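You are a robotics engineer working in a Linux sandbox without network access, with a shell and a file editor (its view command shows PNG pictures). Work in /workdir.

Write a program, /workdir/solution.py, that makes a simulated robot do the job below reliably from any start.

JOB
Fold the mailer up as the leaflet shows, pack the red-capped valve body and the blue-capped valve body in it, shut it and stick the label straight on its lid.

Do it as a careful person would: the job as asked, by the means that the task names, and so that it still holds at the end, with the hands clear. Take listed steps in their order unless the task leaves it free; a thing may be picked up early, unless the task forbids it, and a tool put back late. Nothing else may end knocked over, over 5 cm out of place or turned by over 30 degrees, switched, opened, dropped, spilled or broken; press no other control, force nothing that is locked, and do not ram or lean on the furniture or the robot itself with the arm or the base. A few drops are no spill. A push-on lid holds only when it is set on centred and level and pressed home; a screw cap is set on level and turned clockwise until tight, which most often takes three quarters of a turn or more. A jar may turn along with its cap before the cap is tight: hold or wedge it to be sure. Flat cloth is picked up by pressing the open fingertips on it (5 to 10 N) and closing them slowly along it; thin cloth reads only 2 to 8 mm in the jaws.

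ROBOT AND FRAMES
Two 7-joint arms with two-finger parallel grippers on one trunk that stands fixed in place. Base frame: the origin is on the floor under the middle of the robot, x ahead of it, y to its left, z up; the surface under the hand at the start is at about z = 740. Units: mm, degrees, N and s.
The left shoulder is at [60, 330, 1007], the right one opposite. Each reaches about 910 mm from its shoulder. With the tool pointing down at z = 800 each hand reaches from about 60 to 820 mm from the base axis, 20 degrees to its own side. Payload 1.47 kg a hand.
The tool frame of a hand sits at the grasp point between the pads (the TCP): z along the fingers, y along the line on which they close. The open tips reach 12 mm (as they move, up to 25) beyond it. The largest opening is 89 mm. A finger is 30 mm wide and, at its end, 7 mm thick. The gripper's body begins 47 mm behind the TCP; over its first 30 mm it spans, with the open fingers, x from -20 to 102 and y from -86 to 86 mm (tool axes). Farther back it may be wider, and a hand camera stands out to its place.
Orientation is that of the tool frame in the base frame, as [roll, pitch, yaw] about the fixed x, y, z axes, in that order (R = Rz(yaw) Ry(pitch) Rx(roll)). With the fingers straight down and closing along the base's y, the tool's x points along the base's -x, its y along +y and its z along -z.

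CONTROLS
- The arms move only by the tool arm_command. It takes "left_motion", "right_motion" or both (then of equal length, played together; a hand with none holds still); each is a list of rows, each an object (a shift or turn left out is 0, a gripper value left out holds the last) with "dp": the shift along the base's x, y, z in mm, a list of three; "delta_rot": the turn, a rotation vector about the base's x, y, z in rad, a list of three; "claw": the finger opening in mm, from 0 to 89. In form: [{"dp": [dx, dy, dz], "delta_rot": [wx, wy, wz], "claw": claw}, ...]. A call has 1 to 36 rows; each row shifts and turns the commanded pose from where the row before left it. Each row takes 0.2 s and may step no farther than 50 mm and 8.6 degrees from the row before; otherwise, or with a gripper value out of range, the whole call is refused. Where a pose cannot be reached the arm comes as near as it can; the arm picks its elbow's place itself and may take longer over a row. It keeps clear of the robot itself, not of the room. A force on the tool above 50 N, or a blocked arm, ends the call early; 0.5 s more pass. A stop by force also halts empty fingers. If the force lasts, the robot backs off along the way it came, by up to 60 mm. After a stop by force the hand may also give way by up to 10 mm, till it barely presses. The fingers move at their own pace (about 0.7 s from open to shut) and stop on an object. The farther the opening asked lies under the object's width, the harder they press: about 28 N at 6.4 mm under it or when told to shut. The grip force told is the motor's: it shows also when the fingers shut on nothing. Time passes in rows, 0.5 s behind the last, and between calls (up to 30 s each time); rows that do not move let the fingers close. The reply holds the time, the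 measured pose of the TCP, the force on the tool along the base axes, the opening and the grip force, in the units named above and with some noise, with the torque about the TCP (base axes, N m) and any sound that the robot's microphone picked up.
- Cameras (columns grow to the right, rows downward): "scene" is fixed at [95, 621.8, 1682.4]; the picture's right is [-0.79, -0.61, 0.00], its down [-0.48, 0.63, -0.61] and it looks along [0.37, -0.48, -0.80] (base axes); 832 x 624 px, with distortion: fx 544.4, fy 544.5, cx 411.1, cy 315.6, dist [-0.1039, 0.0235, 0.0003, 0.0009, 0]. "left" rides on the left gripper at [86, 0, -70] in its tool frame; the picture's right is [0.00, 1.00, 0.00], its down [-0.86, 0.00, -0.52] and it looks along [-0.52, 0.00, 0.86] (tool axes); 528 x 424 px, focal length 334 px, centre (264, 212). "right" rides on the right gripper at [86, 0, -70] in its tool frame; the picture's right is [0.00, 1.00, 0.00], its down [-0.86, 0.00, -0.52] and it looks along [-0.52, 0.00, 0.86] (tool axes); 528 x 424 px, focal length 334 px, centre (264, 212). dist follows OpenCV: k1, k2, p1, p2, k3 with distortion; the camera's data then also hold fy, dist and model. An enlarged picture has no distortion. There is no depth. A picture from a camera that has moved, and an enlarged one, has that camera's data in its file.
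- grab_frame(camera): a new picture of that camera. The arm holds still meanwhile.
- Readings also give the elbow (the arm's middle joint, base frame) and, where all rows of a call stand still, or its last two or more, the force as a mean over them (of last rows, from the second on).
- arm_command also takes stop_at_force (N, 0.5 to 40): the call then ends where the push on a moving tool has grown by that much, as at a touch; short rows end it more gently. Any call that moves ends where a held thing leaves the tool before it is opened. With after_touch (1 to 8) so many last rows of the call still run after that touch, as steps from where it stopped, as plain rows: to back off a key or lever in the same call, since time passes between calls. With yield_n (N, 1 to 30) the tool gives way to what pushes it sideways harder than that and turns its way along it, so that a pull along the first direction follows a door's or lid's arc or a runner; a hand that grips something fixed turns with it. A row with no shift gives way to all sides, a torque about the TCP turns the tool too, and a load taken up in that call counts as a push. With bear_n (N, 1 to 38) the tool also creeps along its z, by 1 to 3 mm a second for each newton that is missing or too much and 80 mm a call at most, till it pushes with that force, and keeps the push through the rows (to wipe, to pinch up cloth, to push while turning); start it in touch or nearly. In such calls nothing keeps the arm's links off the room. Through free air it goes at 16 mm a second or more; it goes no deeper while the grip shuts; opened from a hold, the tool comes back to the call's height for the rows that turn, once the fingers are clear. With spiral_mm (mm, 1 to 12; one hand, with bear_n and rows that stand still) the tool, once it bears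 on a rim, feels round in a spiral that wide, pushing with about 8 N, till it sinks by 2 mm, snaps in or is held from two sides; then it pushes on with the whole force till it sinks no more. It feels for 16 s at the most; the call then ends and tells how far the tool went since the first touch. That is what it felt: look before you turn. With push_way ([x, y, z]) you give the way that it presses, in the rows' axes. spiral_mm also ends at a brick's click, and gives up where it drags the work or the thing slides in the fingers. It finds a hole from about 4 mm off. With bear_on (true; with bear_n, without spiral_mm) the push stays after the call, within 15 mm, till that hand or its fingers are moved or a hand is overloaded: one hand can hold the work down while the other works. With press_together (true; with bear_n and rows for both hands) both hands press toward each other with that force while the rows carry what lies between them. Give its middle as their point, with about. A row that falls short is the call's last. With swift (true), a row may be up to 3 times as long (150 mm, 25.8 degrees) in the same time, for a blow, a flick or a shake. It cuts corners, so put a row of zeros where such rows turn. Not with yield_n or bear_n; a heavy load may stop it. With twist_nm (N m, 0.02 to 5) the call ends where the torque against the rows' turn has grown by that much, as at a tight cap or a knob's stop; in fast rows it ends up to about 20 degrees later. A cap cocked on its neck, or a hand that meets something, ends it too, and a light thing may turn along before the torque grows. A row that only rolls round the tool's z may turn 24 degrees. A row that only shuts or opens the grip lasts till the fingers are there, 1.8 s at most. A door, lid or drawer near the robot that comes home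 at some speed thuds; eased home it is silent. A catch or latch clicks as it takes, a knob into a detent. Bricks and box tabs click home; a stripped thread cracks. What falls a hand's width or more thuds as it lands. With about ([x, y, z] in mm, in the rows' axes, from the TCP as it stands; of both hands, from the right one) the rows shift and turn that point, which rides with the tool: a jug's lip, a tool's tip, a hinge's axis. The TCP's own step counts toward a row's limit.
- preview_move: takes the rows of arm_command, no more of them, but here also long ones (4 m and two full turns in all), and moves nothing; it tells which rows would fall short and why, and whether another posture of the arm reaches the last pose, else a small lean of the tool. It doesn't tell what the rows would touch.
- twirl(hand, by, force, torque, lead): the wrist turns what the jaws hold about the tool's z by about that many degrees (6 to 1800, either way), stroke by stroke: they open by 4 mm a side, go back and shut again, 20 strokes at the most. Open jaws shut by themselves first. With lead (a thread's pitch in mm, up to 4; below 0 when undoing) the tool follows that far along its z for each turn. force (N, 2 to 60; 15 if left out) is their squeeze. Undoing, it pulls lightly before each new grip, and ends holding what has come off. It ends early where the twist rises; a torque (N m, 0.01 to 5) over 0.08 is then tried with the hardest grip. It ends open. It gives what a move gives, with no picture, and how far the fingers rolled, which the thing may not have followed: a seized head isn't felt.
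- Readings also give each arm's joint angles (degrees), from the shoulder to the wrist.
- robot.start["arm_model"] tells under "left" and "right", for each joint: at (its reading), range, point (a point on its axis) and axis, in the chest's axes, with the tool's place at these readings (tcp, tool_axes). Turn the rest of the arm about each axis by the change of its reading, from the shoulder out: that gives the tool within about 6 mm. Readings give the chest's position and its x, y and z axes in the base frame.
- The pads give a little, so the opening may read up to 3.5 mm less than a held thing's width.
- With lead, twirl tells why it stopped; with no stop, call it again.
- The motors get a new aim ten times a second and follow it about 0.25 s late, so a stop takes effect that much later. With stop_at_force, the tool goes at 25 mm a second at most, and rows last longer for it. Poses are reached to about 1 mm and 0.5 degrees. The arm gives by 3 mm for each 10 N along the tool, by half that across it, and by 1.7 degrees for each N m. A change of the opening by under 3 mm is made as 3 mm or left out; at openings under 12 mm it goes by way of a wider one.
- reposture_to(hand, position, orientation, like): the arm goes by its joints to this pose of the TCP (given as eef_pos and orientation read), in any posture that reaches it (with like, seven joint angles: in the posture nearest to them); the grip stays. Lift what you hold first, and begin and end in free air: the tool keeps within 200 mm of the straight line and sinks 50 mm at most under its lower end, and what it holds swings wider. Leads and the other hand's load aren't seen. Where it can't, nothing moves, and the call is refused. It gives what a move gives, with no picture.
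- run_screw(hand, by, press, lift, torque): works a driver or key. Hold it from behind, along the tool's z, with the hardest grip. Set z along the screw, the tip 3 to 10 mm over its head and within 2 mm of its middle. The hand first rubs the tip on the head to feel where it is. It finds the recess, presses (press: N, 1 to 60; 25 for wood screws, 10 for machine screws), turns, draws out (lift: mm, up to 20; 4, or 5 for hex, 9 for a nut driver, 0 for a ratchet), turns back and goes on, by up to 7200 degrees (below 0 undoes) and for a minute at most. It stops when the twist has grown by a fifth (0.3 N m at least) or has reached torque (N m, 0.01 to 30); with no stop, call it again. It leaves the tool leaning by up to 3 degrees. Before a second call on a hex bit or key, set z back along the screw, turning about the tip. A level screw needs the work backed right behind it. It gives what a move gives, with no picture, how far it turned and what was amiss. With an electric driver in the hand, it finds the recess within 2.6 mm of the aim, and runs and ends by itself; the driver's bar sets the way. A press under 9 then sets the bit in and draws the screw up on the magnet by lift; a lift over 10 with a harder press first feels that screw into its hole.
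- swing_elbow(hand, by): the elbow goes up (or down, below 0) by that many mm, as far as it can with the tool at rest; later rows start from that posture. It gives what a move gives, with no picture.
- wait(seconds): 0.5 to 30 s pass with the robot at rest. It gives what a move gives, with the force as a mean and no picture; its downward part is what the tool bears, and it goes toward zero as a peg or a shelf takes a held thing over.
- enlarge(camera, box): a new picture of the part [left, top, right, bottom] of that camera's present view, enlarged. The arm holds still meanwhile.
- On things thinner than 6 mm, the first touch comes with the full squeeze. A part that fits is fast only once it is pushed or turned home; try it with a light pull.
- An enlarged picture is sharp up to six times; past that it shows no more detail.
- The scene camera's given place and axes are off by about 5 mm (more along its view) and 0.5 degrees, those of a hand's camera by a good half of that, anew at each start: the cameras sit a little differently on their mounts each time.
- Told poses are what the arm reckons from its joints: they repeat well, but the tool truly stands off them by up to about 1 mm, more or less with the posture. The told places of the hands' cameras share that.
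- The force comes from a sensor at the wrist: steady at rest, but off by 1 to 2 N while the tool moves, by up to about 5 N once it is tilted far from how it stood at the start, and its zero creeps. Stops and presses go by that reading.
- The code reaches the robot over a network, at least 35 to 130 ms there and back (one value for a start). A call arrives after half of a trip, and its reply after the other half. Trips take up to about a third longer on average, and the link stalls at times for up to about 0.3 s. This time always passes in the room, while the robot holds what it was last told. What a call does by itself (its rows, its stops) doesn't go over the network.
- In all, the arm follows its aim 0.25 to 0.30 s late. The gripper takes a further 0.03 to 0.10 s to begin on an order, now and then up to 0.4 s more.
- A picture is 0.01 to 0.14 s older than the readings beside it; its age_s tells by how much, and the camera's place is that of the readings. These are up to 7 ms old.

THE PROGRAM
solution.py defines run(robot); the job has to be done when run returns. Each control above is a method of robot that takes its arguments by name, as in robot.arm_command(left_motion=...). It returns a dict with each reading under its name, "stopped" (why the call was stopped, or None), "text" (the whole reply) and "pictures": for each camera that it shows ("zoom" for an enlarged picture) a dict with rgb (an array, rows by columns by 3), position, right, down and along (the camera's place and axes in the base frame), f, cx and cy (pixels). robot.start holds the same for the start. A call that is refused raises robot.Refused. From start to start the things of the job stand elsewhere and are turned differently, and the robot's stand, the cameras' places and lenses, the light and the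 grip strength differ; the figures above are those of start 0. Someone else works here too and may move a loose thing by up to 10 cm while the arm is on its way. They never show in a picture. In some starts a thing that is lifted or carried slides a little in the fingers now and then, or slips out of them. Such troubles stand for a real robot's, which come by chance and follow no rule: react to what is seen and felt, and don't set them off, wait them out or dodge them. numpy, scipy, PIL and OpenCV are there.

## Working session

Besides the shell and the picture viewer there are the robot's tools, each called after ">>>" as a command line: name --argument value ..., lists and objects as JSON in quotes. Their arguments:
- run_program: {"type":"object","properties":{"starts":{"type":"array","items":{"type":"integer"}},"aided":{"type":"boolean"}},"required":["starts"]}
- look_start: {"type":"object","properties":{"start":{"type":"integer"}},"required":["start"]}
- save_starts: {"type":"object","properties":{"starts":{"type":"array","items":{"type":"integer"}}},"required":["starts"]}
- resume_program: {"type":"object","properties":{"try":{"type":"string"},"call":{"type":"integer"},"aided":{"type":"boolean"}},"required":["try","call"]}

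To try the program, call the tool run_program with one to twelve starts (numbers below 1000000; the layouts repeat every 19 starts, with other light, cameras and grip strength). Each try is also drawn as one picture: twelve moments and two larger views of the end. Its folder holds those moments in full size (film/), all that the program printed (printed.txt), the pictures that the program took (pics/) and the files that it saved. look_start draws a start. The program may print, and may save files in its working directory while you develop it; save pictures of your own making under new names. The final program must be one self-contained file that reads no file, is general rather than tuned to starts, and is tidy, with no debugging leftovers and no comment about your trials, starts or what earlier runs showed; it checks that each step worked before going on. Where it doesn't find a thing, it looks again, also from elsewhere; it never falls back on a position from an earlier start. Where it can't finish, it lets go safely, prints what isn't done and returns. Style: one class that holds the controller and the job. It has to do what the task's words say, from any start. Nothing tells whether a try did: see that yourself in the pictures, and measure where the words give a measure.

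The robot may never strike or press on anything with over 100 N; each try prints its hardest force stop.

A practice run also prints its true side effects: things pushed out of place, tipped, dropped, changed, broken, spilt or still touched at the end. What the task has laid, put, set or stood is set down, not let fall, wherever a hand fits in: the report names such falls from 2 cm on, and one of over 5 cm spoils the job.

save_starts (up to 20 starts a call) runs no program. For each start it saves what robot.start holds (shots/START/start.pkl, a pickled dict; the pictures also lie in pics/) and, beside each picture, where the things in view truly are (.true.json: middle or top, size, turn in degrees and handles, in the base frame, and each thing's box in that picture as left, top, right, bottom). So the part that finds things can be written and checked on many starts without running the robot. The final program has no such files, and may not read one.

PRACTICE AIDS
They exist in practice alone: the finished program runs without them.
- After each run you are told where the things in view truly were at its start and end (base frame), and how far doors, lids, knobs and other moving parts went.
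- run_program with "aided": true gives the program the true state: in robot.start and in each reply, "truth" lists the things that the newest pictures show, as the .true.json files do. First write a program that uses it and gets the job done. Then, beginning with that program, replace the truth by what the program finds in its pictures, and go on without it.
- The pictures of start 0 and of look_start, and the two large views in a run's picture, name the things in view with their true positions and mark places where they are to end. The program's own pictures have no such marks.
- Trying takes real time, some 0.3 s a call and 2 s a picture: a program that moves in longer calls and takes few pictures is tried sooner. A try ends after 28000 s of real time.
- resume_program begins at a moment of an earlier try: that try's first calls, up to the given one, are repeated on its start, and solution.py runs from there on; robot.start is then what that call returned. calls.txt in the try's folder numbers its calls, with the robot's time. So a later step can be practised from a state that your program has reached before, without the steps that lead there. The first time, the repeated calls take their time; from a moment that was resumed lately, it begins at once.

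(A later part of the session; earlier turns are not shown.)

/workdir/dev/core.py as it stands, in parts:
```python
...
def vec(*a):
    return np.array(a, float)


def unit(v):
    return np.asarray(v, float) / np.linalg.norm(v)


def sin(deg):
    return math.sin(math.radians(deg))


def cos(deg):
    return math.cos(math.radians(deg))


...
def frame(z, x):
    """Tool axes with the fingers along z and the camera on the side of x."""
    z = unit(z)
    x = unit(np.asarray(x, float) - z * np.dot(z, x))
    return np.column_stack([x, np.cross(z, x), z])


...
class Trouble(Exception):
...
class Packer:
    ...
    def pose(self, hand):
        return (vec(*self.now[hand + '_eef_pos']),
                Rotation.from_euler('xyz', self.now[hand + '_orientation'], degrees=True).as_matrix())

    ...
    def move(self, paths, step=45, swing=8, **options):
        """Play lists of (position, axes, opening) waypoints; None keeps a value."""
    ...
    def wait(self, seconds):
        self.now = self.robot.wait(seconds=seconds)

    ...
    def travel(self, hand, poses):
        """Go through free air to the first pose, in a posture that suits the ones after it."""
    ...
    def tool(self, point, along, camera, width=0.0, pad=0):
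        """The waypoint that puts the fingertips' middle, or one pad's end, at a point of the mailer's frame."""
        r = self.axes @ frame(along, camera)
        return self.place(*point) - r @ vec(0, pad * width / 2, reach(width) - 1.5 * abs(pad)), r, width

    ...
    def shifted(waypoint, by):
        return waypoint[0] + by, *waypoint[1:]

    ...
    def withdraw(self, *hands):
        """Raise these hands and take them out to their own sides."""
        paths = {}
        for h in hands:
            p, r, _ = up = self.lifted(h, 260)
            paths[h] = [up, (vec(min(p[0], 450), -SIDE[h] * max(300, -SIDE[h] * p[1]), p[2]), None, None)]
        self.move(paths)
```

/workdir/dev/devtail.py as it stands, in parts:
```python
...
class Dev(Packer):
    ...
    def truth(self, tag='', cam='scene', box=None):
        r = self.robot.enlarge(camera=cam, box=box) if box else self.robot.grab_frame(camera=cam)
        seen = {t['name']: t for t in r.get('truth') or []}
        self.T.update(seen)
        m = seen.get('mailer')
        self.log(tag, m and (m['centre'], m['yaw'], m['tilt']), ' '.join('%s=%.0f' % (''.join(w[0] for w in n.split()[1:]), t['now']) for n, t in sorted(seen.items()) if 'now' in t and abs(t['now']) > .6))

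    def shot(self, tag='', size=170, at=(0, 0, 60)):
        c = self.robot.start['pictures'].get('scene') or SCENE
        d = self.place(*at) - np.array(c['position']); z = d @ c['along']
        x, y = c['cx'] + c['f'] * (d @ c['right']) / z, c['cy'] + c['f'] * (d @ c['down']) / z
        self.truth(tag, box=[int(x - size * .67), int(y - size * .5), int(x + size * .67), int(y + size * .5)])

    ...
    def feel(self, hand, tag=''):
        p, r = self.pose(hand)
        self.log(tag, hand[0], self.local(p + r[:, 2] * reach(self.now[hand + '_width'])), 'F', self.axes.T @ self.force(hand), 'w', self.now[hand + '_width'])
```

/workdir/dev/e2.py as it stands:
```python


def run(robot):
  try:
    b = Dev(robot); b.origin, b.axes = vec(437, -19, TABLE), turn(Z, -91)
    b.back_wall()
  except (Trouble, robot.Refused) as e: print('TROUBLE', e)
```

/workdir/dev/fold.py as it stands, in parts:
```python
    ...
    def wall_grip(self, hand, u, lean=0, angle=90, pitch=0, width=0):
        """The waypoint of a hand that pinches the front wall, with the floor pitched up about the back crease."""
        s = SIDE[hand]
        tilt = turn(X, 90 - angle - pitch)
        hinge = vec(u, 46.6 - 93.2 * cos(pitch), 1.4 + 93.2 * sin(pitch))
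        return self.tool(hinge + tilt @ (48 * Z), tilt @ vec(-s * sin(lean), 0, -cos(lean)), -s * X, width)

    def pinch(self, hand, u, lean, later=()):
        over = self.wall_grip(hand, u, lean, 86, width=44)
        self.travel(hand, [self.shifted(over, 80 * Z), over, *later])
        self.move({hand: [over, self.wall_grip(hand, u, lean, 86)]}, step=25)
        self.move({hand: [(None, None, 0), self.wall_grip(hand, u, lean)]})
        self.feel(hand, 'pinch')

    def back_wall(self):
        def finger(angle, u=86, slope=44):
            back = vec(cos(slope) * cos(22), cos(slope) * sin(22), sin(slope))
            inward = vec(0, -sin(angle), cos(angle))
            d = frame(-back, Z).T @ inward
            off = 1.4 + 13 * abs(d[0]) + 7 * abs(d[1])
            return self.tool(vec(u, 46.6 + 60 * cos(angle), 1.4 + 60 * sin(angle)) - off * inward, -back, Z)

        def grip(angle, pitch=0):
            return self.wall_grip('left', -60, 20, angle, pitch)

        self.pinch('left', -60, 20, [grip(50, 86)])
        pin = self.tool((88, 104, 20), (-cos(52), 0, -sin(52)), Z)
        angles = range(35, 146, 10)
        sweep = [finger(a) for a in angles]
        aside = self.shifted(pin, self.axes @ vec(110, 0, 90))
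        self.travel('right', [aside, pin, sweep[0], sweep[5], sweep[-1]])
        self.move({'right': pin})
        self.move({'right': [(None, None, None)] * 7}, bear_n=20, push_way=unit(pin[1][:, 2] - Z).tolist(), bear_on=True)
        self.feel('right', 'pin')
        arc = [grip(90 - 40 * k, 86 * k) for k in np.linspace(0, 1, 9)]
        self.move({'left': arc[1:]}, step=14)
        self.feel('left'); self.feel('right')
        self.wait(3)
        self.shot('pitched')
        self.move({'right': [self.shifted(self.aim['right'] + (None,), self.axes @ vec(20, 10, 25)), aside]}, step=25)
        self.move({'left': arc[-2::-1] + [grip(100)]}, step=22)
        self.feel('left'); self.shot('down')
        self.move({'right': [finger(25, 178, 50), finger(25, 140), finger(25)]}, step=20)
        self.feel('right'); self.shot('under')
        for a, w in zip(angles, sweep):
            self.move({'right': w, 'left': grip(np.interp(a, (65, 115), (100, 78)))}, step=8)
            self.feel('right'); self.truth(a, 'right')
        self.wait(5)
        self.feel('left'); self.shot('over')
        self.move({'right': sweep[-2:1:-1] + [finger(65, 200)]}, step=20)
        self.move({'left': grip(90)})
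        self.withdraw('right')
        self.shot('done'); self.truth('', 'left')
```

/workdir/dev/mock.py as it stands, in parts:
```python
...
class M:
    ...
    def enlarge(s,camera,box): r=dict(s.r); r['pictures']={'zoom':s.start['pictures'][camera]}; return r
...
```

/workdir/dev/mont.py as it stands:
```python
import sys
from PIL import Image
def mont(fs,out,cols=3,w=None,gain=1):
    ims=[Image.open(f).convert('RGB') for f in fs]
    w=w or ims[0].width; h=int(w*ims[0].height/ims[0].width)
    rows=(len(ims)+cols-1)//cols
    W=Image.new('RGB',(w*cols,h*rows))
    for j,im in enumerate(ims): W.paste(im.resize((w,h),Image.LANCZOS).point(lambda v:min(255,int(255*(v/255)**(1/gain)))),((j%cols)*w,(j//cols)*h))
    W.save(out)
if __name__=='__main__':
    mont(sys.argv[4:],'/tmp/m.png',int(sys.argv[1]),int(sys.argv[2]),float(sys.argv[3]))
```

```bash
cd /workdir && python3 - <<'E'
s=open('dev/fold.py').read()
a=s.index("    def back_wall(self):")
s=s[:a]+'''    def back_wall(self):
        back = vec(cos(42) * cos(32), cos(42) * sin(32), sin(42))
        camera = vec(0, 1, -.3)

        def finger(angle, u=84, radius=60):
            inward = vec(0, -sin(angle), cos(angle))
            d = frame(-back, camera).T @ inward
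            off = 1.4 + 13 * abs(d[0]) + 7 * abs(d[1])
            return self.tool(vec(u, 46.6 + radius * cos(angle), 1.4 + radius * sin(angle)) - off * inward, -back, camera)

        def grip(angle, pitch=0):
            return self.wall_grip('left', -60, 20, angle, pitch)

        self.pinch('left', -60, 20, [grip(25, 108), grip(140)])
        pin = self.tool((84, 108, 18), (-cos(58) * cos(25), -cos(58) * sin(25), -sin(58)), Y)
        angles = range(55, 146, 10)
        sweep = [finger(a) for a in angles]
        aside = self.shifted(pin, self.axes @ vec(110, 60, 80))
        self.travel('right', [aside, pin, sweep[0], sweep[5], sweep[-1]])
        self.move({'right': pin})
        self.move({'right': [(None, None, None)] * 7}, bear_n=22, push_way=unit(pin[1][:, 2] - Z).tolist(), bear_on=True)
        self.feel('right', 'pin')
        arc = [grip(90 - 65 * k, 108 * k) for k in np.linspace(0, 1, 11)]
        self.move({'left': arc[1:]}, step=14)
        self.feel('left'); self.feel('right')
        self.wait(4)
        self.shot('pitched')
        self.move({'left': arc[-2:6:-1]}, step=22)
        self.move({'right': [self.shifted(self.aim['right'] + (None,), self.axes @ vec(20, 10, 25)), aside]}, step=25)
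        self.move({'left': arc[6::-1]}, step=22)
        self.shot('down')
        self.move({'left': [grip(a) for a in range(98, 143, 11)]}, step=22)
        self.wait(4)
        self.feel('left'); self.shot('front')
        self.move({'left': [grip(a) for a in (120, 98)]}, step=22)
        self.truth('back')
        self.move({'right': [self.tool(p, -back, camera) for p in ((190, 165, 45), (84, 140, 28))] + [finger(45)]}, step=25)
        self.feel('right'); self.shot('under')
        for a, w in zip(angles, sweep):
            self.move({'right': w, 'left': grip(np.interp(a, (65, 115), (98, 78)))}, step=8)
            self.feel('right'); self.truth(a, 'right')
        self.wait(5)
        self.feel('left'); self.shot('over')
        self.move({'right': sweep[-2:1:-1] + [finger(60), finger(60, 200)]}, step=20)
        self.move({'left': grip(90)})
        self.withdraw('right')
        self.shot('done'); self.truth('', 'left')
'''
open('dev/fold.py','w').write(s)
E
dev/mk core.py fold.py devtail.py const.py e2.py; python3 dev/mock.py 0 | grep -E 'travel|Err|Trace'
```

```text
0 travel left 15 [ 36.9  -9.3  -0.3 145.4  27.   31.7 -76.7]
6 travel right 23 [  2.4  33.1  -3.8  91.5  32.3  73.2 -17.9]
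```

>>> resume_program --try "025_start0" --call 23 --aided true

```text
start 0: the program ran to its end; ended at 113 s after 49 calls; force stops 0; side effects: fo box front is still touched; picture: runs/030_start0/film.png
truly, at the start (base frame, mm): mailer middle [433.0, -18.0, 741.0], turned -91.0 degrees; red-capped valve body middle [501.0, 235.0, 767.0], turned 120.0 degrees; mailer inside top [437.0, -18.0, 743.0], turned -91.0 degrees; blue-capped valve body middle [385.0, 436.0, 767.0], turned 178.0 degrees; label middle [450.0, -371.0, 815.0], turned -93.0 degrees; mailer left inner wall middle [438.0, 209.0, 741.0], turned to -0.0 degrees (shut 90.0, open 0.0); mailer left wall top middle [437.0, 169.0, 741.0], turned to -0.0 degrees (shut 90.0, open 0.0); mailer right outer wall middle [429.0, -164.0, 741.0], turned to -0.0 degrees (shut 90.0, open 0.0); mailer left outer wall middle [436.0, 128.0, 741.0], turned to -0.0 degrees (shut 90.0, open 0.0); mailer right back ear middle [512.0, -145.0, 741.0], turned to 0.0 degrees (shut 90.0, open 0.0); mailer right wall top middle [428.0, -204.0, 741.0], turned to 0.0 degrees (shut 90.0, open 0.0); mailer left front ear middle [353.0, 110.0, 741.0], turned to -0.0 degrees (shut 90.0, open 0.0); mailer right front ear middle [347.0, -141.0, 741.0], turned to -0.0 degrees (shut 90.0, open 0.0); mailer right inner wall middle [427.0, -244.0, 741.0], turned to 0.0 degrees (shut 90.0, open 0.0); mailer left back ear middle [518.0, 106.0, 741.0], turned to 0.0 degrees (shut 90.0, open 0.0); mailer back wall middle [517.0, -20.0, 741.0], turned to -0.0 degrees (shut 90.0, open 0.0)
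truly, at the end (base frame, mm): mailer middle [437.0, -22.0, 742.0], turned -91.0 degrees; red-capped valve body middle [513.0, 236.0, 767.0], turned 120.0 degrees; mailer inside top [441.0, -22.0, 744.0], turned -91.0 degrees; blue-capped valve body middle [385.0, 436.0, 767.0], turned 178.0 degrees; label middle [450.0, -371.0, 815.0], turned -93.0 degrees; mailer left front ear middle [393.0, 104.0, 778.0], turned to -1.0 degrees (shut 90.0, open 0.0); mailer front wall middle [391.0, -21.0, 780.0], turned to 89.0 degrees (shut 90.0, open 0.0); mailer left outer wall middle [440.0, 124.0, 742.0], turned to 0.4 degrees (shut 90.0, open 0.0); mailer left back ear middle [502.0, 102.0, 774.0], turned to 0.3 degrees (shut 90.0, open 0.0); mailer back wall middle [501.0, -23.0, 775.0], turned to 63.9 degrees (shut 90.0, open 0.0); mailer left wall top middle [441.0, 165.0, 742.0], turned to -0.1 degrees (shut 90.0, open 0.0); mailer left lid wing middle [542.0, 100.0, 845.0], turned to 0.2 degrees (shut 90.0, open 0.0); mailer lid middle [541.0, -24.0, 847.0], turned to -4.5 degrees (shut 90.0, open 0.0); mailer left inner wall middle [441.0, 204.0, 742.0], turned to -0.2 degrees (shut 90.0, open 0.0); mailer right front ear middle [384.0, -146.0, 779.0], turned to -13.5 degrees (shut 90.0, open 0.0); mailer tuck flap middle [582.0, -24.0, 914.0], turned to -1.4 degrees (shut 90.0, open 0.0)
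truly, parts that move: mailer left inner wall turns from 90 (shut) to 0 (open) degrees: -0 at the start, -3.4 to 0.1 on the way, -0.2 at the end; mailer left wall top turns from 90 (shut) to 0 (open) degrees: -0 at the start, -4 to -0 on the way, -0.1 at the end; mailer right outer wall turns from 90 (shut) to 0 (open) degrees: -0 at the start, -0 to 1.3 on the way, 0.3 at the end; mailer left outer wall turns from 90 (shut) to 0 (open) degrees: -0 at the start, -9.6 to 0.7 on the way, 0.4 at the end; mailer right back ear turns from 90 (shut) to 0 (open) degrees: 0 at the start, 0 to 0.6 on the way, 0.5 at the end; mailer right wall top turns from 90 (shut) to 0 (open) degrees: 0 at the start, 0 to 0 on the way, -0 at the end; mailer left front ear turns from 90 (shut) to 0 (open) degrees: -0 at the start, -8.1 to -0 on the way, -1 at the end; mailer right front ear turns from 90 (shut) to 0 (open) degrees: -0 at the start, -29.3 to -0 on the way, -13.5 at the end
45 travel left 15 [ 36.9  -9.3  -0.3 145.4  27.   31.7 -76.7]
53 pinch l [-59.5 -46.9  48.9] F [ 0.8 -1.3  0. ] w 2.9
53 travel right 23 [ -2.   33.    1.8  91.8  29.4  72.1 -16.2]
62 pin r [ 80.3 108.9   5.2] F [ 6.5 -6.8 21.3] w 0.0
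67  l [-61.8 103.7 126.7] F [-3.2 -4.   6.7] w 3.3
67  r [ 79.8 110.4   5.3] F [ 5.9 -5.6 22.4] w 0.0
71 pitched ([498.0, -18.0, 788.0], -93.0, 101) bw=100 fw=34 lfe=-1 low=-10 l=1 rfe=-29
76 SHORT right [-3.5  1.6 -6.8] [-2.2, 33.2, 2.3, 92.5, 29.2, 71.5, -16.1]
78 down ([438.0, -20.0, 742.0], -91.0, 1) bw=46 fw=89 lfe=-1 rlw=1
85  l [-60.   -8.7  32.4] F [ 1.1 -0.3  6.4] w 3.3
85 front ([438.0, -20.0, 743.0], -91.0, 1) bw=44 fw=140 lfe=-8 rlw=1
87 back ([437.0, -21.0, 742.0], -91.0, 0) bw=46 fw=97 lfe=-1 rlw=1
90  r [ 85.4 102.1  36.4] F [2.  3.  6.2] w 0.0
90 under ([435.0, -21.0, 742.0], -92.0, 0) bw=58 fw=98 lfe=-1 rlw=2
91  r [84.7 94.1 42.1] F [1.8 1.1 3. ] w 0.0
91 55 ([435.0, -21.0, 742.0], -92.0, 0) bw=62 fw=98 lfe=-1 rlw=4
92  r [84.1 85.1 49. ] F [0.8 0.1 0.5] w 0.0
92 65 ([437.0, -21.0, 742.0], -91.0, 0) bw=67 fw=98 lfe=-1 rlw=5
93  r [84.2 75.9 54.8] F [0.2 0.7 0.5] w 0.0
93 75 ([436.0, -21.0, 744.0], -91.0, 2) bw=72 fw=96 lfe=-1
94  r [84.2 66.4 59.9] F [1.1 1.4 1.2] w 0.0
94 85 ([435.0, -22.0, 746.0], -91.0, 4) bw=79 fw=94 lfe=-1 low=-1
95  r [84.  55.8 61.9] F [1.  1.  1.2] w 0.0
95 95 ([435.0, -22.0, 746.0], -92.0, 5) bw=88 fw=92 lfe=-1
96  r [84.2 45.4 62.8] F [0.6 1.5 1.8] w 0.0
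96 105 ([434.0, -22.0, 747.0], -92.0, 6) bw=96 fw=89 lfe=-1 low=-1
97  r [84.2 33.7 60.8] F [0.8 1.9 2. ] w 0.0
97 115 ([434.0, -23.0, 748.0], -92.0, 7) bw=108 fw=86 lfe=-1
98  r [85.8 25.2 58.4] F [2.4 5.2 2.9] w 0.0
98 125 ([431.0, -24.0, 748.0], -93.0, 7) bw=112 fw=86 lfe=-1 l=-6 row=1
99  r [87.1 16.7 53. ] F [4.  8.3 4.5] w 0.0
99 135 ([427.0, -25.0, 746.0], -94.0, 5) bw=117 fw=84 lfe=-1 l=-12 row=1
100 SHORT right [ 5.9 -2.4  1.7] [-1.0, 25.2, 10.3, 120.5, 44.7, 63.5, -18.6]
100  r [87.9 10.5 45.6] F [ 4.6 10.7  5. ] w 0.0
100 145 ([423.0, -26.0, 742.0], -95.0, 0) bw=123 fw=81 lfe=-1 low=1 l=-16 row=1
106  l [-58.9 -62.7  47.7] F [ -4.9 -10.4   0.7] w 4.8
106 over ([423.0, -26.0, 742.0], -95.0, 0) bw=123 fw=81 lfe=-1 low=1 l=-16 row=1
110 SHORT right [-6.2  3.  -1.7] [-9.3, 36.8, 4.9, 100.7, 35.0, 78.0, -19.9]
113 done ([437.0, -22.0, 742.0], -91.0, 1) bw=64 fw=89 lfe=-1 l=-4 tf=-1
113  ([437.0, -22.0, 742.0], -91.0, 1) bw=64 fw=89 lfe=-1 l=-4 tf=-1
```

```bash
cd /workdir && python3 - <<'E'
s=open('dev/fold.py').read()
s=s.replace("back = vec(cos(42) * cos(32), cos(42) * sin(32), sin(42))\n        camera = vec(0, 1, -.3)","back = vec(cos(39) * cos(42), cos(39) * sin(42), sin(39))\n        camera = vec(-.6, .8, -.25)")
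s=s.replace("def finger(angle, u=84, radius=60):","def finger(angle, u=25, radius=63):")
s=s.replace("pin = self.tool((84, 108, 18), (-cos(58) * cos(25), -cos(58) * sin(25), -sin(58)), Y)","pin = self.tool((84, 104, 20), (-cos(50) * cos(35), -cos(50) * sin(35), -sin(50)), (-.57, .82, 0))")
s=s.replace("angles = range(55, 146, 10)","angles = range(58, 149, 10)")
s=s.replace("((190, 165, 45), (84, 140, 28))] + [finger(45)]","((170, 190, 45), (25, 165, 30))] + [finger(45)]")
s=s.replace("np.interp(a, (65, 115), (98, 78))","np.interp(a, (85, 125), (103, 78))")
s=s.replace("(120, 98)]","(120, 103)]")
s=s.replace("[finger(60), finger(60, 200)]","[finger(55), self.tool((190, 160, 70), -back, camera)]")
s=s.replace("-60, 20","-50, 20")
open('dev/fold.py','w').write(s)
E
dev/mk core.py fold.py devtail.py const.py e2.py; python3 dev/mock.py 0 | grep -E 'travel|Err|Trace'
```

```text
0 travel left 13 [ 37.8  -8.2   0.  144.4  26.8  31.3 -75.4]
6 travel right 23 [ -1.4  41.8  -1.7  78.8  32.1  86.9 -46.5]
```

>>> resume_program --try "025_start0" --call 23 --aided true

```text
start 0: the program ran to its end; ended at 111 s after 49 calls; force stops 0; side effects: none; picture: runs/031_start0/film.png
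truly, at the start (base frame, mm): mailer middle [433.0, -18.0, 741.0], turned -91.0 degrees; red-capped valve body middle [501.0, 235.0, 767.0], turned 120.0 degrees; mailer inside top [437.0, -18.0, 743.0], turned -91.0 degrees; blue-capped valve body middle [385.0, 436.0, 767.0], turned 178.0 degrees; label middle [450.0, -371.0, 815.0], turned -93.0 degrees; mailer left inner wall middle [438.0, 209.0, 741.0], turned to -0.0 degrees (shut 90.0, open 0.0); mailer left wall top middle [437.0, 169.0, 741.0], turned to -0.0 degrees (shut 90.0, open 0.0); mailer right outer wall middle [429.0, -164.0, 741.0], turned to -0.0 degrees (shut 90.0, open 0.0); mailer left outer wall middle [436.0, 128.0, 741.0], turned to -0.0 degrees (shut 90.0, open 0.0); mailer right back ear middle [512.0, -145.0, 741.0], turned to 0.0 degrees (shut 90.0, open 0.0); mailer right wall top middle [428.0, -204.0, 741.0], turned to 0.0 degrees (shut 90.0, open 0.0); mailer left front ear middle [353.0, 110.0, 741.0], turned to -0.0 degrees (shut 90.0, open 0.0); mailer right front ear middle [347.0, -141.0, 741.0], turned to -0.0 degrees (shut 90.0, open 0.0); mailer right inner wall middle [427.0, -244.0, 741.0], turned to 0.0 degrees (shut 90.0, open 0.0); mailer left back ear middle [518.0, 106.0, 741.0], turned to 0.0 degrees (shut 90.0, open 0.0); mailer back wall middle [517.0, -20.0, 741.0], turned to -0.0 degrees (shut 90.0, open 0.0)
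truly, at the end (base frame, mm): mailer middle [425.0, -19.0, 749.0], turned -87.0 degrees; red-capped valve body middle [511.0, 236.0, 767.0], turned 122.0 degrees; mailer inside top [429.0, -19.0, 750.0], turned -87.0 degrees; blue-capped valve body middle [385.0, 436.0, 767.0], turned 178.0 degrees; label middle [450.0, -371.0, 815.0], turned -93.0 degrees; mailer front wall middle [374.0, -22.0, 793.0], turned to 72.9 degrees (shut 90.0, open 0.0); mailer left front ear middle [367.0, 104.0, 791.0], turned to -0.9 degrees (shut 90.0, open 0.0); mailer left outer wall middle [418.0, 127.0, 749.0], turned to 0.2 degrees (shut 90.0, open 0.0); mailer left wall top middle [415.0, 168.0, 749.0], turned to -0.3 degrees (shut 90.0, open 0.0); mailer left back ear middle [500.0, 111.0, 742.0], turned to 0.2 degrees (shut 90.0, open 0.0); mailer back wall middle [509.0, -15.0, 742.0], turned to 8.9 degrees (shut 90.0, open 0.0); mailer left inner wall middle [413.0, 208.0, 749.0], turned to -0.4 degrees (shut 90.0, open 0.0); mailer right front ear middle [380.0, -147.0, 791.0], turned to -0.9 degrees (shut 90.0, open 0.0); mailer left lid wing middle [583.0, 113.0, 742.0], turned to 0.2 degrees (shut 90.0, open 0.0); mailer lid middle [591.0, -10.0, 742.0], turned to -0.1 degrees (shut 90.0, open 0.0); mailer right outer wall middle [433.0, -165.0, 749.0], turned to 0.2 degrees (shut 90.0, open 0.0)
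truly, parts that move: mailer left inner wall turns from 90 (shut) to 0 (open) degrees: -0 at the start, -0.8 to 0.1 on the way, -0.4 at the end; mailer left wall top turns from 90 (shut) to 0 (open) degrees: -0 at the start, -0.7 to -0 on the way, -0.3 at the end; mailer right outer wall turns from 90 (shut) to 0 (open) degrees: -0 at the start, -0 to 1.2 on the way, 0.2 at the end; mailer left outer wall turns from 90 (shut) to 0 (open) degrees: -0 at the start, -0.1 to 0.3 on the way, 0.2 at the end; mailer right back ear turns from 90 (shut) to 0 (open) degrees: 0 at the start, 0 to 0.7 on the way, 0.7 at the end; mailer right wall top turns from 90 (shut) to 0 (open) degrees: 0 at the start, 0 to 0 on the way, -0 at the end; mailer left front ear turns from 90 (shut) to 0 (open) degrees: -0 at the start, -0.9 to -0 on the way, -0.9 at the end; mailer right front ear turns from 90 (shut) to 0 (open) degrees: -0 at the start, -0.9 to -0 on the way, -0.9 at the end
45 travel left 13 [ 37.8  -8.2   0.  144.4  26.8  31.3 -75.4]
53 pinch l [-50.  -46.9  48.6] F [ 0.1 -0.6  0.3] w 2.9
53 travel right 23 [ -3.5  41.7   1.4  79.   30.4  86.2 -45.6]
62 pin r [ 79.2 101.    4.3] F [ 8.  -7.5 24.1] w 0.0
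64 stopped in row 12 (left hand): the held thing left the tool; the commanded pose is now the measured one
64  l [-50.2  23.6 126.5] F [ 0.5 -0.4  1.5] w 0.0
64  r [ 78.1 102.1   4.3] F [ 6.7 -5.3 22.4] w 0.0
69 pitched ([440.0, -18.0, 749.0], -91.0, 9) bw=9 fw=81 lfe=-1 lwt=-1 l=1 rbe=1 row=1
73 SHORT right [-3.4  0.6 -4.9] [-4.6, 41.6, 3.3, 80.0, 29.0, 85.1, -44.7]
75 down ([438.0, -18.0, 742.0], -91.0, 1) bw=9 fw=74 lfe=-1 rlw=1
82  l [-50.7  -8.4  30.9] F [0.6 0.  2.7] w 0.0
82 front ([439.0, -18.0, 749.0], -91.0, 9) bw=9 fw=74 lfe=-1 rbe=1 rfe=-1 rlw=1
84 back ([439.0, -18.0, 749.0], -91.0, 9) bw=9 fw=74 lfe=-1 rbe=1 rfe=-1 rlw=1
87  r [ 25.4 103.1  35.6] F [ 0.2 -0.8  1.3] w 0.0
87 under ([439.0, -18.0, 749.0], -91.0, 9) bw=9 fw=74 lfe=-1
88  r [25.3 94.8 46. ] F [-0.1 -1.1  0.9] w 0.0
88 58 ([439.0, -18.0, 749.0], -91.0, 9) bw=9 fw=74 lfe=-1 rbe=1
90  r [25.2 86.4 53.8] F [ 0.3 -0.8  1. ] w 0.0
90 68 ([439.0, -18.0, 749.0], -91.0, 9) bw=9 fw=74 lfe=-1 rbe=1
90  r [25.  76.  60.2] F [ 0.4 -0.7  0.5] w 0.0
90 78 ([439.0, -18.0, 749.0], -91.0, 9) bw=9 fw=74 lfe=-1 rbe=1
92  r [25.  64.4 63.9] F [ 0.4 -1.1  0.7] w 0.0
92 88 ([439.0, -18.0, 749.0], -91.0, 9) bw=9 fw=74 lfe=-1 rbe=1
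93  r [25.5 52.  66. ] F [ 0.2 -1.   0.9] w 0.0
93 98 ([435.0, -19.0, 749.0], -90.0, 9) bw=9 fw=73 lfe=-1 rbe=1 rfe=-1
94  r [25.  38.9 64.7] F [ 0.2 -0.9  0.9] w 0.0
94 108 ([430.0, -18.0, 748.0], -88.0, 8) bw=9 fw=73 lfe=-1 rbe=1 rfe=-1
95  r [25.2 28.3 62.2] F [ 0.3 -0.9  1. ] w 0.0
95 118 ([427.0, -19.0, 747.0], -88.0, 6) bw=9 fw=73 lfe=-1 rfe=-1
96  r [25.  17.5 57.8] F [ 0.1 -0.9  1. ] w 0.0
96 128 ([425.0, -19.0, 745.0], -87.0, 4) bw=9 fw=73 lfe=-1 rfe=-1
97  r [25.   7.7 51.4] F [-0.1 -0.9  0.9] w 0.0
97 138 ([425.0, -19.0, 745.0], -87.0, 4) bw=9 fw=73 lfe=-1 rfe=-1
98  r [25.  -1.2 42.1] F [ 0.1 -0.9  0.9] w 0.0
98 148 ([425.0, -19.0, 745.0], -87.0, 4) bw=9 fw=73 lfe=-1 rfe=-1
104  l [-50.  -56.6  48.4] F [-0.3 -0.5 -0.6] w 0.0
104 over ([425.0, -19.0, 745.0], -87.0, 4) bw=9 fw=73 lfe=-1 rbe=1 rfe=-1 rlw=1
111 done ([425.0, -19.0, 749.0], -87.0, 9) bw=9 fw=73 lfe=-1 rfe=-1
111  ([425.0, -19.0, 749.0], -87.0, 9) bw=9 fw=73 lfe=-1 rfe=-1
```

```bash
cd /workdir && ls runs/031_start0/film; sed -n 23,34p runs/031_start0/calls.txt; python3 dev/mont.py 3 520 1.0 $(ls runs/031_start0/film/*.png | head -6)
```

```text
00_45s.png
01_45s.png
02_52s.png
03_64s.png
04_71s.png
05_78s.png
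06_84s.png
07_84s.png
08_89s.png
09_103s.png
10_111s.png
11_111s.png
23 45.1 s grab_frame
24 47.2 s arm_command
25 49.5 s reposture_to
26 51.9 s arm_command
27 52.9 s arm_command
28 54.8 s arm_command
29 58.2 s reposture_to
30 59.5 s arm_command
31 61.5 s arm_command
32 64.4 s arm_command
33 68.9 s wait
34 69.0 s enlarge
```

View /tmp/m.png

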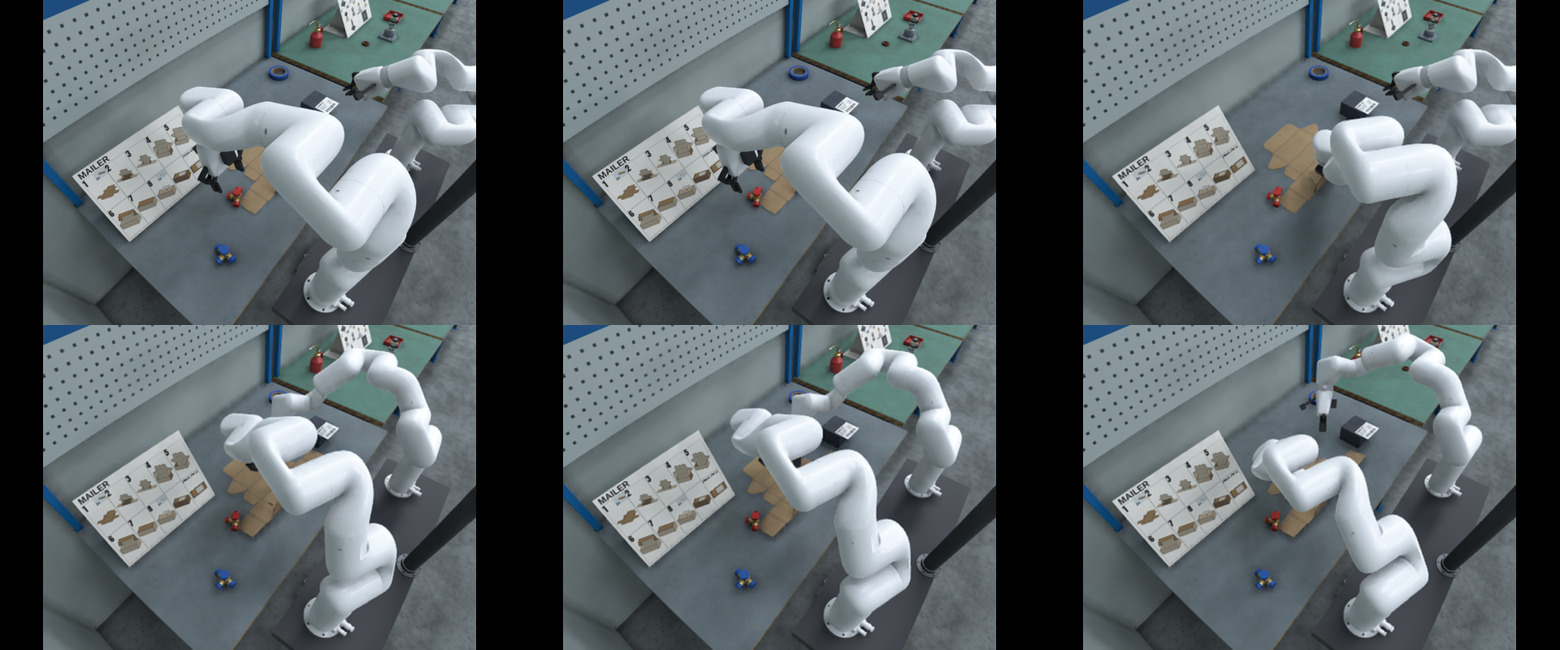

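```bash
cd /workdir && python3 - <<'E'
s=open('dev/fold.py').read()
s=s.replace("""        self.move({'left': arc[1:]}, step=14)
""","""        for w in arc[1:]:
            if not self.move({'left': w}, step=14): raise Trouble('lost')
            self.feel('left'); self.truth('', 'left')
""")
open('dev/fold.py','w').write(s)
E
dev/mk core.py fold.py devtail.py const.py e2.py
```

```text
(no output)
```

>>> resume_program --try "025_start0" --call 23 --aided true

```text
start 0: the program ran to its end; ended at 119 s after 68 calls; force stops 0; side effects: fo box front is still touched; picture: runs/032_start0/film.png
truly, at the start (base frame, mm): mailer middle [433.0, -18.0, 741.0], turned -91.0 degrees; red-capped valve body middle [501.0, 235.0, 767.0], turned 120.0 degrees; mailer inside top [437.0, -18.0, 743.0], turned -91.0 degrees; blue-capped valve body middle [385.0, 436.0, 767.0], turned 178.0 degrees; label middle [450.0, -371.0, 815.0], turned -93.0 degrees; mailer left inner wall middle [438.0, 209.0, 741.0], turned to -0.0 degrees (shut 90.0, open 0.0); mailer left wall top middle [437.0, 169.0, 741.0], turned to -0.0 degrees (shut 90.0, open 0.0); mailer right outer wall middle [429.0, -164.0, 741.0], turned to -0.0 degrees (shut 90.0, open 0.0); mailer left outer wall middle [436.0, 128.0, 741.0], turned to -0.0 degrees (shut 90.0, open 0.0); mailer right back ear middle [512.0, -145.0, 741.0], turned to 0.0 degrees (shut 90.0, open 0.0); mailer right wall top middle [428.0, -204.0, 741.0], turned to 0.0 degrees (shut 90.0, open 0.0); mailer left front ear middle [353.0, 110.0, 741.0], turned to -0.0 degrees (shut 90.0, open 0.0); mailer right front ear middle [347.0, -141.0, 741.0], turned to -0.0 degrees (shut 90.0, open 0.0); mailer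 right inner wall middle [427.0, -244.0, 741.0], turned to 0.0 degrees (shut 90.0, open 0.0); mailer left back ear middle [518.0, 106.0, 741.0], turned to 0.0 degrees (shut 90.0, open 0.0); mailer back wall middle [517.0, -20.0, 741.0], turned to -0.0 degrees (shut 90.0, open 0.0)
truly, at the end (base frame, mm): mailer middle [444.0, -20.0, 744.0], turned -90.0 degrees; red-capped valve body middle [511.0, 237.0, 767.0], turned 119.0 degrees; mailer inside top [448.0, -20.0, 745.0], turned -90.0 degrees; blue-capped valve body middle [385.0, 436.0, 767.0], turned 178.0 degrees; label middle [450.0, -371.0, 815.0], turned -93.0 degrees; mailer front wall middle [397.0, -20.0, 782.0], turned to 88.0 degrees (shut 90.0, open 0.0); mailer left front ear middle [397.0, 106.0, 779.0], turned to -1.0 degrees (shut 90.0, open 0.0); mailer left outer wall middle [445.0, 126.0, 742.0], turned to 0.7 degrees (shut 90.0, open 0.0); mailer back wall middle [504.0, -20.0, 778.0], turned to 69.9 degrees (shut 90.0, open 0.0); mailer left back ear middle [504.0, 105.0, 775.0], turned to -0.3 degrees (shut 90.0, open 0.0); mailer left wall top middle [445.0, 167.0, 743.0], turned to 0.0 degrees (shut 90.0, open 0.0); mailer left lid wing middle [546.0, 104.0, 844.0], turned to 0.3 degrees (shut 90.0, open 0.0); mailer lid middle [547.0, -20.0, 847.0], turned to -19.1 degrees (shut 90.0, open 0.0); mailer left inner wall middle [446.0, 206.0, 743.0], turned to -0.1 degrees (shut 90.0, open 0.0); mailer right front ear middle [395.0, -145.0, 782.0], turned to -1.0 degrees (shut 90.0, open 0.0); mailer right outer wall middle [443.0, -166.0, 745.0], turned to 0.1 degrees (shut 90.0, open 0.0)
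truly, parts that move: mailer left inner wall turns from 90 (shut) to 0 (open) degrees: -0 at the start, -3.4 to 0.1 on the way, -0.1 at the end; mailer left wall top turns from 90 (shut) to 0 (open) degrees: -0 at the start, -3.9 to -0 on the way, 0 at the end; mailer right outer wall turns from 90 (shut) to 0 (open) degrees: -0 at the start, -0.7 to 1.5 on the way, 0.1 at the end; mailer left outer wall turns from 90 (shut) to 0 (open) degrees: -0 at the start, -9.3 to 0.7 on the way, 0.7 at the end; mailer right back ear turns from 90 (shut) to 0 (open) degrees: 0 at the start, -0.3 to 1 on the way, -0.3 at the end; mailer right wall top turns from 90 (shut) to 0 (open) degrees: 0 at the start, 0 to 0 on the way, -0 at the end; mailer left front ear turns from 90 (shut) to 0 (open) degrees: -0 at the start, -7.3 to -0 on the way, -1 at the end; mailer right front ear turns from 90 (shut) to 0 (open) degrees: -0 at the start, -1 to -0 on the way, -1 at the end
 104) bw=104 fw=29 lfe=-1 low=-9 l=1 rbe=1 rfe=-1
80 SHORT right [-3.3 -0.3 -4.7] [-4.3, 41.5, 2.6, 80.2, 29.6, 85.2, -45.2]
82 down ([437.0, -20.0, 742.0], -91.0, 1) bw=48 fw=89 lfe=-1 rlw=1
90  l [-49.8  -8.5  32.9] F [2.  0.1 7.3] w 2.9
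90 front ([438.0, -20.0, 742.0], -91.0, 1) bw=45 fw=140 lfe=-7 rbe=1 rlw=1
92 back ([437.0, -21.0, 742.0], -91.0, 1) bw=46 fw=102 lfe=-1 rbe=1 rlw=1
95 SHORT right [ 4.1 -0.9  5.9] [7.3, 50.6, 6.8, 78.4, 37.1, 82.5, -30.2]
95  r [ 28.1 108.6  44.2] F [ 3.6  8.4 14.4] w 0.0
95 under ([430.0, -20.0, 742.0], -93.0, 0) bw=57 fw=104 lfe=-1 rlw=3
96  r [28.3 96.3 49.6] F [ 5.9  7.6 16.2] w 0.0
96 58 ([429.0, -20.0, 742.0], -93.0, 0) bw=62 fw=105 lfe=-1 rbe=1 rlw=5
97  r [27.7 86.3 55.6] F [ 5.2  5.1 14. ] w 0.0
97 68 ([429.0, -20.0, 742.0], -93.0, 0) bw=66 fw=105 lfe=-1 rbe=1 rlw=6
98 SHORT right [-2.6  1.7 -5.5] [7.3, 43.5, 7.7, 89.8, 39.0, 79.2, -32.0]
98  r [23.6 71.4 54.5] F [0.1 0.6 1.1] w 0.0
98 78 ([436.0, -21.0, 743.0], -91.0, 0) bw=79 fw=103 lfe=-1 rbe=1 rlw=1
99  r [24.6 62.  63.4] F [-0.3  0.4  0.3] w 0.0
99 88 ([437.0, -21.0, 746.0], -91.0, 5) bw=84 fw=106 lfe=-1 rbe=1 rlw=1
100  r [25.1 49.9 65.4] F [0.3 1.9 0.8] w 0.0
100 98 ([435.0, -21.0, 747.0], -91.0, 7) bw=92 fw=102 lfe=-1 rbe=1 rlw=1
101  r [26.2 39.3 65. ] F [0.9 3.5 2.8] w 0.0
101 108 ([433.0, -22.0, 748.0], -92.0, 8) bw=99 fw=97 lfe=-1 l=-4 rbe=1 rlw=1
102  r [26.3 29.8 64.4] F [1.8 5.6 4.3] w 0.0
102 118 ([431.0, -22.0, 749.0], -92.0, 9) bw=106 fw=92 lfe=-1 l=-7 rbe=1 rlw=1 row=1 tf=-1
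103  r [27.3 21.  60.4] F [2.  8.3 4.3] w 0.0
103 128 ([429.0, -23.0, 748.0], -93.0, 8) bw=113 fw=88 lfe=-1 l=-11 rbe=1 rlw=1 row=2 tf=-2
104 SHORT right [ 4.7 -2.4  2.1] [7.0, 32.7, 8.8, 108.0, 42.8, 71.4, -37.0]
104  r [28.4 13.8 54.6] F [ 2.4 11.5  5.7] w 0.0
104 138 ([426.0, -24.0, 746.0], -93.0, 6) bw=120 fw=86 lfe=-1 l=-20 rlw=1 tf=-2
105 SHORT left [-5.  -1.1 -1.2] [39.6, 1.9, 7.3, 151.0, 52.3, 9.1, -98.8]
105  r [28.8  4.2 44.6] F [ 4.8 14.4  6.3] w 0.0
105 148 ([422.0, -25.0, 743.0], -95.0, 2) bw=131 fw=83 lfe=-1 l=-37 rlw=1 tf=-1
111  l [-49.4 -64.3  47.8] F [ -4.2 -14.2   3.8] w 4.4
111 over ([422.0, -25.0, 741.0], -95.0, 0) bw=134 fw=82 lfe=-1 l=-41 rlw=1 tf=-1
115 SHORT right [-5.6  1.7 -2.6] [-6.4, 56.2, 4.4, 63.7, 30.6, 98.7, -35.7]
116 SHORT left [5.1 0.6 1.4] [36.0, 5.6, 2.0, 142.5, 39.8, 24.0, -88.2]
119 done ([444.0, -20.0, 744.0], -90.0, 1) bw=70 fw=88 lfe=-1 low=1 l=-19 tf=-1
119  ([444.0, -20.0, 744.0], -90.0, 1) bw=70 fw=88 lfe=-1 low=1 l=-19 tf=-1
```

```bash
cd /workdir && ls runs/032_start0/pics/*zoom.png; python3 dev/mont.py 2 760 1.0 $(ls runs/032_start0/pics/*zoom.png | sed -n '4,5p') $(ls runs/030_start0/pics/*zoom.png | sed -n '4,5p')
```

```text
runs/032_start0/pics/066_zoom.png
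runs/032_start0/pics/071_zoom.png
runs/032_start0/pics/075_zoom.png
runs/032_start0/pics/079_zoom.png
runs/032_start0/pics/104_zoom.png
runs/032_start0/pics/109_zoom.png
```

View /tmp/m.png

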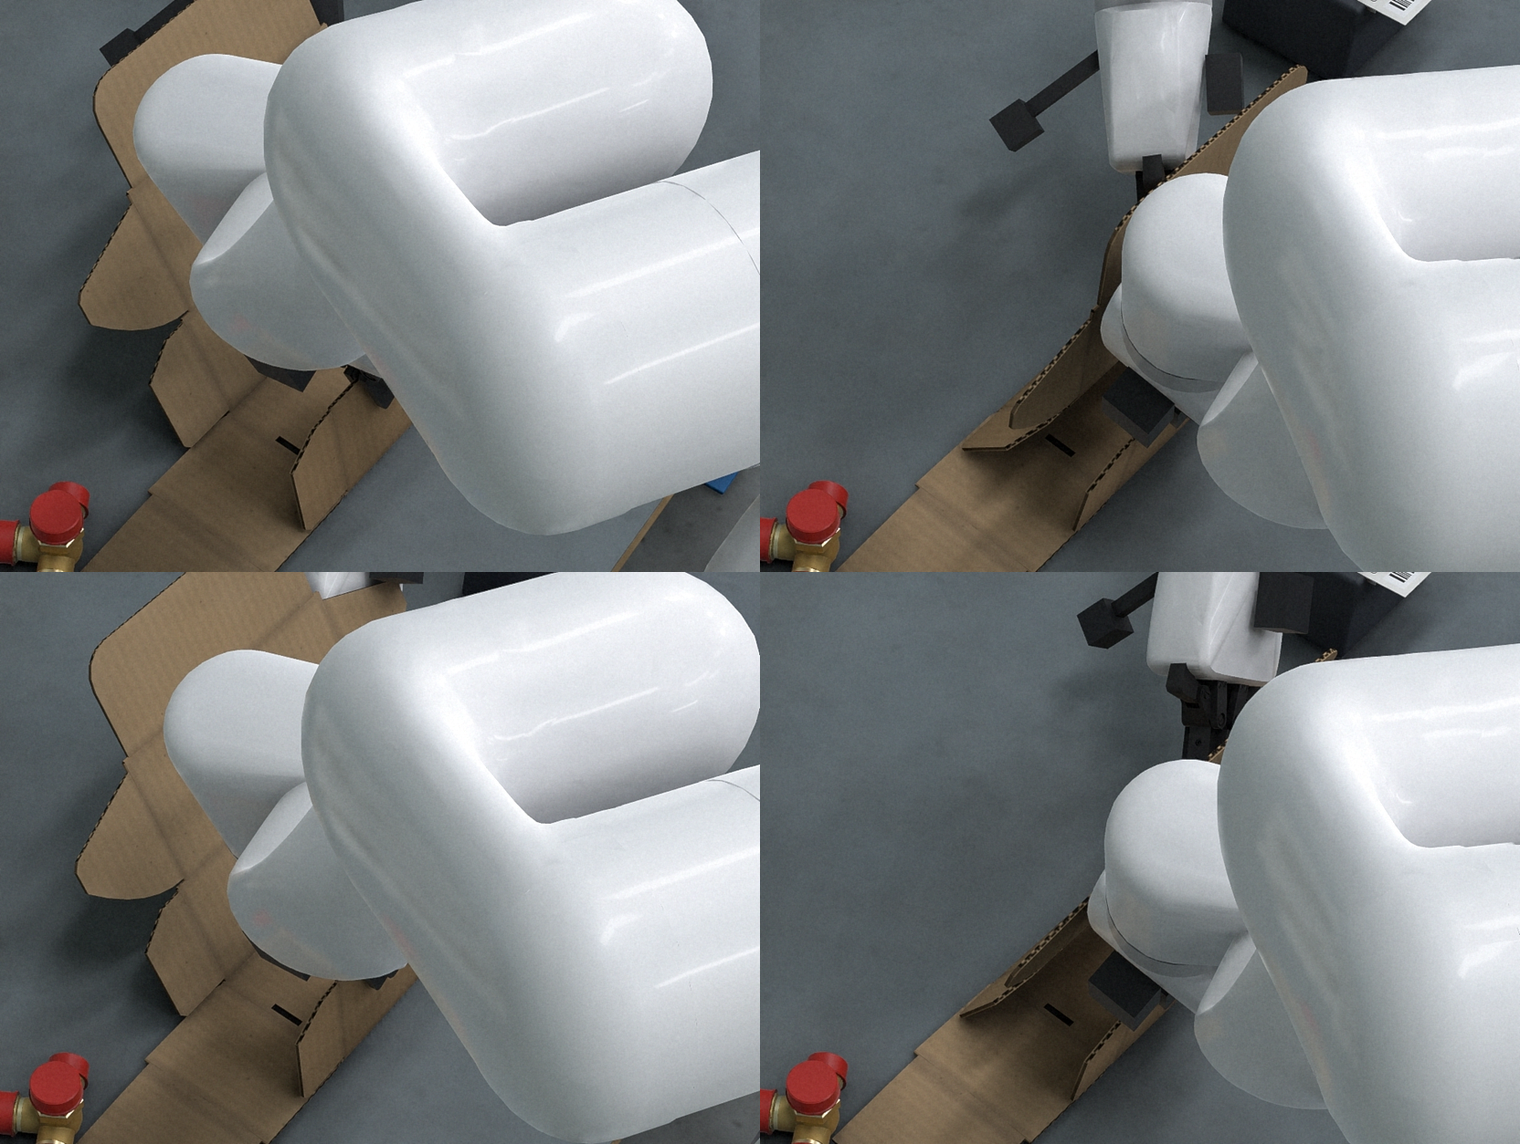

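```bash
cd /workdir && cat > dev/e3.py <<'E'


def run(robot):
    import pickle
    b = Dev(robot); c = robot.start['pictures']['scene']
    b.move({'left': (vec(250, 560, 1000), None, None)})
    p = vec(470, 60, 900); view = unit(p + vec(0, -60, 60) - c['position'])
    z = unit(np.cross(view, np.cross(vec(0.3, 1, -0.6), view)))
    out = []
    for k, (x, w) in enumerate(((np.cross(z, view), 0), (-view, 0), (-view, 45), (-view, 89))):
        r = frame(z, x)
        b.travel('right', [(p, r, w)])
        pp, rr = b.pose('right')
        d = pp - 110 * rr[:, 2] - np.array(c['position']); zz = d @ c['along']
        u, v = c['cx'] + c['f'] * (d @ c['right']) / zz, c['cy'] + c['f'] * (d @ c['down']) / zz
        pic = robot.enlarge(camera='scene', box=[int(u - 160), int(v - 120), int(u + 160), int(v + 120)])['pictures']['zoom']
        out.append((pp, rr, pic))
    pickle.dump(out, open('hand.pkl', 'wb'))
E
dev/mk core.py fold.py devtail.py const.py e3.py
```

```text
(no output)
```

>>> run_program --starts '[0]' --aided true

```text
start 0: the program ran to its end; ended at 14 s after 12 calls; force stops 0; side effects: none; picture: runs/033_start0/film.png
truly, at the start (base frame, mm): mailer middle [433.0, -18.0, 741.0], turned -91.0 degrees; red-capped valve body middle [501.0, 235.0, 767.0], turned 120.0 degrees; mailer inside top [437.0, -18.0, 743.0], turned -91.0 degrees; blue-capped valve body middle [385.0, 436.0, 767.0], turned 178.0 degrees; label middle [450.0, -371.0, 815.0], turned -93.0 degrees; mailer left inner wall middle [438.0, 209.0, 741.0], turned to -0.0 degrees (shut 90.0, open 0.0); mailer left wall top middle [437.0, 169.0, 741.0], turned to -0.0 degrees (shut 90.0, open 0.0); mailer right outer wall middle [429.0, -164.0,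 741.0], turned to -0.0 degrees (shut 90.0, open 0.0); mailer left outer wall middle [436.0, 128.0, 741.0], turned to -0.0 degrees (shut 90.0, open 0.0); mailer right back ear middle [512.0, -145.0, 741.0], turned to 0.0 degrees (shut 90.0, open 0.0); mailer right wall top middle [428.0, -204.0, 741.0], turned to 0.0 degrees (shut 90.0, open 0.0); mailer left front ear middle [353.0, 110.0, 741.0], turned to -0.0 degrees (shut 90.0, open 0.0); mailer right front ear middle [347.0, -141.0, 741.0], turned to -0.0 degrees (shut 90.0, open 0.0); mailer right inner wall middle [427.0, -244.0, 741.0], turned to 0.0 degrees (shut 90.0, open 0.0); mailer left back ear middle [518.0, 106.0, 741.0], turned to 0.0 degrees (shut 90.0, open 0.0); mailer back wall middle [517.0, -20.0, 741.0], turned to -0.0 degrees (shut 90.0, open 0.0)
truly, at the end (base frame, mm): mailer middle [433.0, -18.0, 741.0], turned -91.0 degrees; red-capped valve body middle [501.0, 235.0, 767.0], turned 120.0 degrees; mailer inside top [437.0, -18.0, 743.0], turned -91.0 degrees; blue-capped valve body middle [385.0, 436.0, 767.0], turned 178.0 degrees; label middle [450.0, -371.0, 815.0], turned -93.0 degrees; mailer left back ear middle [518.0, 106.0, 741.0], turned to 0.0 degrees (shut 90.0, open 0.0); mailer left outer wall middle [436.0, 128.0, 741.0], turned to -0.0 degrees (shut 90.0, open 0.0); mailer back wall middle [517.0, -20.0, 741.0], turned to -0.0 degrees (shut 90.0, open 0.0); mailer left wall top middle [437.0, 169.0, 741.0], turned to -0.0 degrees (shut 90.0, open 0.0); mailer left front ear middle [353.0, 110.0, 741.0], turned to -0.0 degrees (shut 90.0, open 0.0); mailer left lid wing middle [600.0, 102.0, 741.0], turned to 0.0 degrees (shut 90.0, open 0.0); mailer front wall middle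 [349.0, -16.0, 741.0], turned to -0.0 degrees (shut 90.0, open 0.0); mailer left inner wall middle [438.0, 209.0, 741.0], turned to -0.0 degrees (shut 90.0, open 0.0); mailer lid middle [599.0, -22.0, 741.0], turned to -0.0 degrees (shut 90.0, open 0.0); mailer tuck flap middle [678.0, -24.0, 741.0], turned to -0.0 degrees (shut 90.0, open 0.0); mailer right outer wall middle [429.0, -164.0, 741.0], turned to -0.0 degrees (shut 90.0, open 0.0)
truly, parts that move: mailer left inner wall turns from 90 (shut) to 0 (open) degrees: -0 at the start, -0 to -0 on the way, -0 at the end; mailer left wall top turns from 90 (shut) to 0 (open) degrees: -0 at the start, -0 to -0 on the way, -0 at the end; mailer right outer wall turns from 90 (shut) to 0 (open) degrees: -0 at the start, -0 to -0 on the way, -0 at the end; mailer left outer wall turns from 90 (shut) to 0 (open) degrees: -0 at the start, -0 to -0 on the way, -0 at the end; mailer right back ear turns from 90 (shut) to 0 (open) degrees: 0 at the start, 0 to 0 on the way, 0 at the end; mailer right wall top turns from 90 (shut) to 0 (open) degrees: 0 at the start, 0 to 0 on the way, 0 at the end; mailer left front ear turns from 90 (shut) to 0 (open) degrees: -0 at the start, -0 to -0 on the way, -0 at the end; mailer right front ear turns from 90 (shut) to 0 (open) degrees: -0 at the start, -0 to -0 on the way, -0 at the end
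2 travel right 23 [ -34.6   51.5   67.9  118.6 -135.4   -3.4  -50.4]
7 travel right 24 [ 19.7  25.2   2.4 128.2 -68.8 -42.2  -3.6]
10 travel right 25 [ 19.7  25.2   2.4 128.2 -68.8 -42.2  -3.6]
12 travel right 25 [ 19.7  25.2   2.4 128.2 -68.8 -42.2  -3.6]
```

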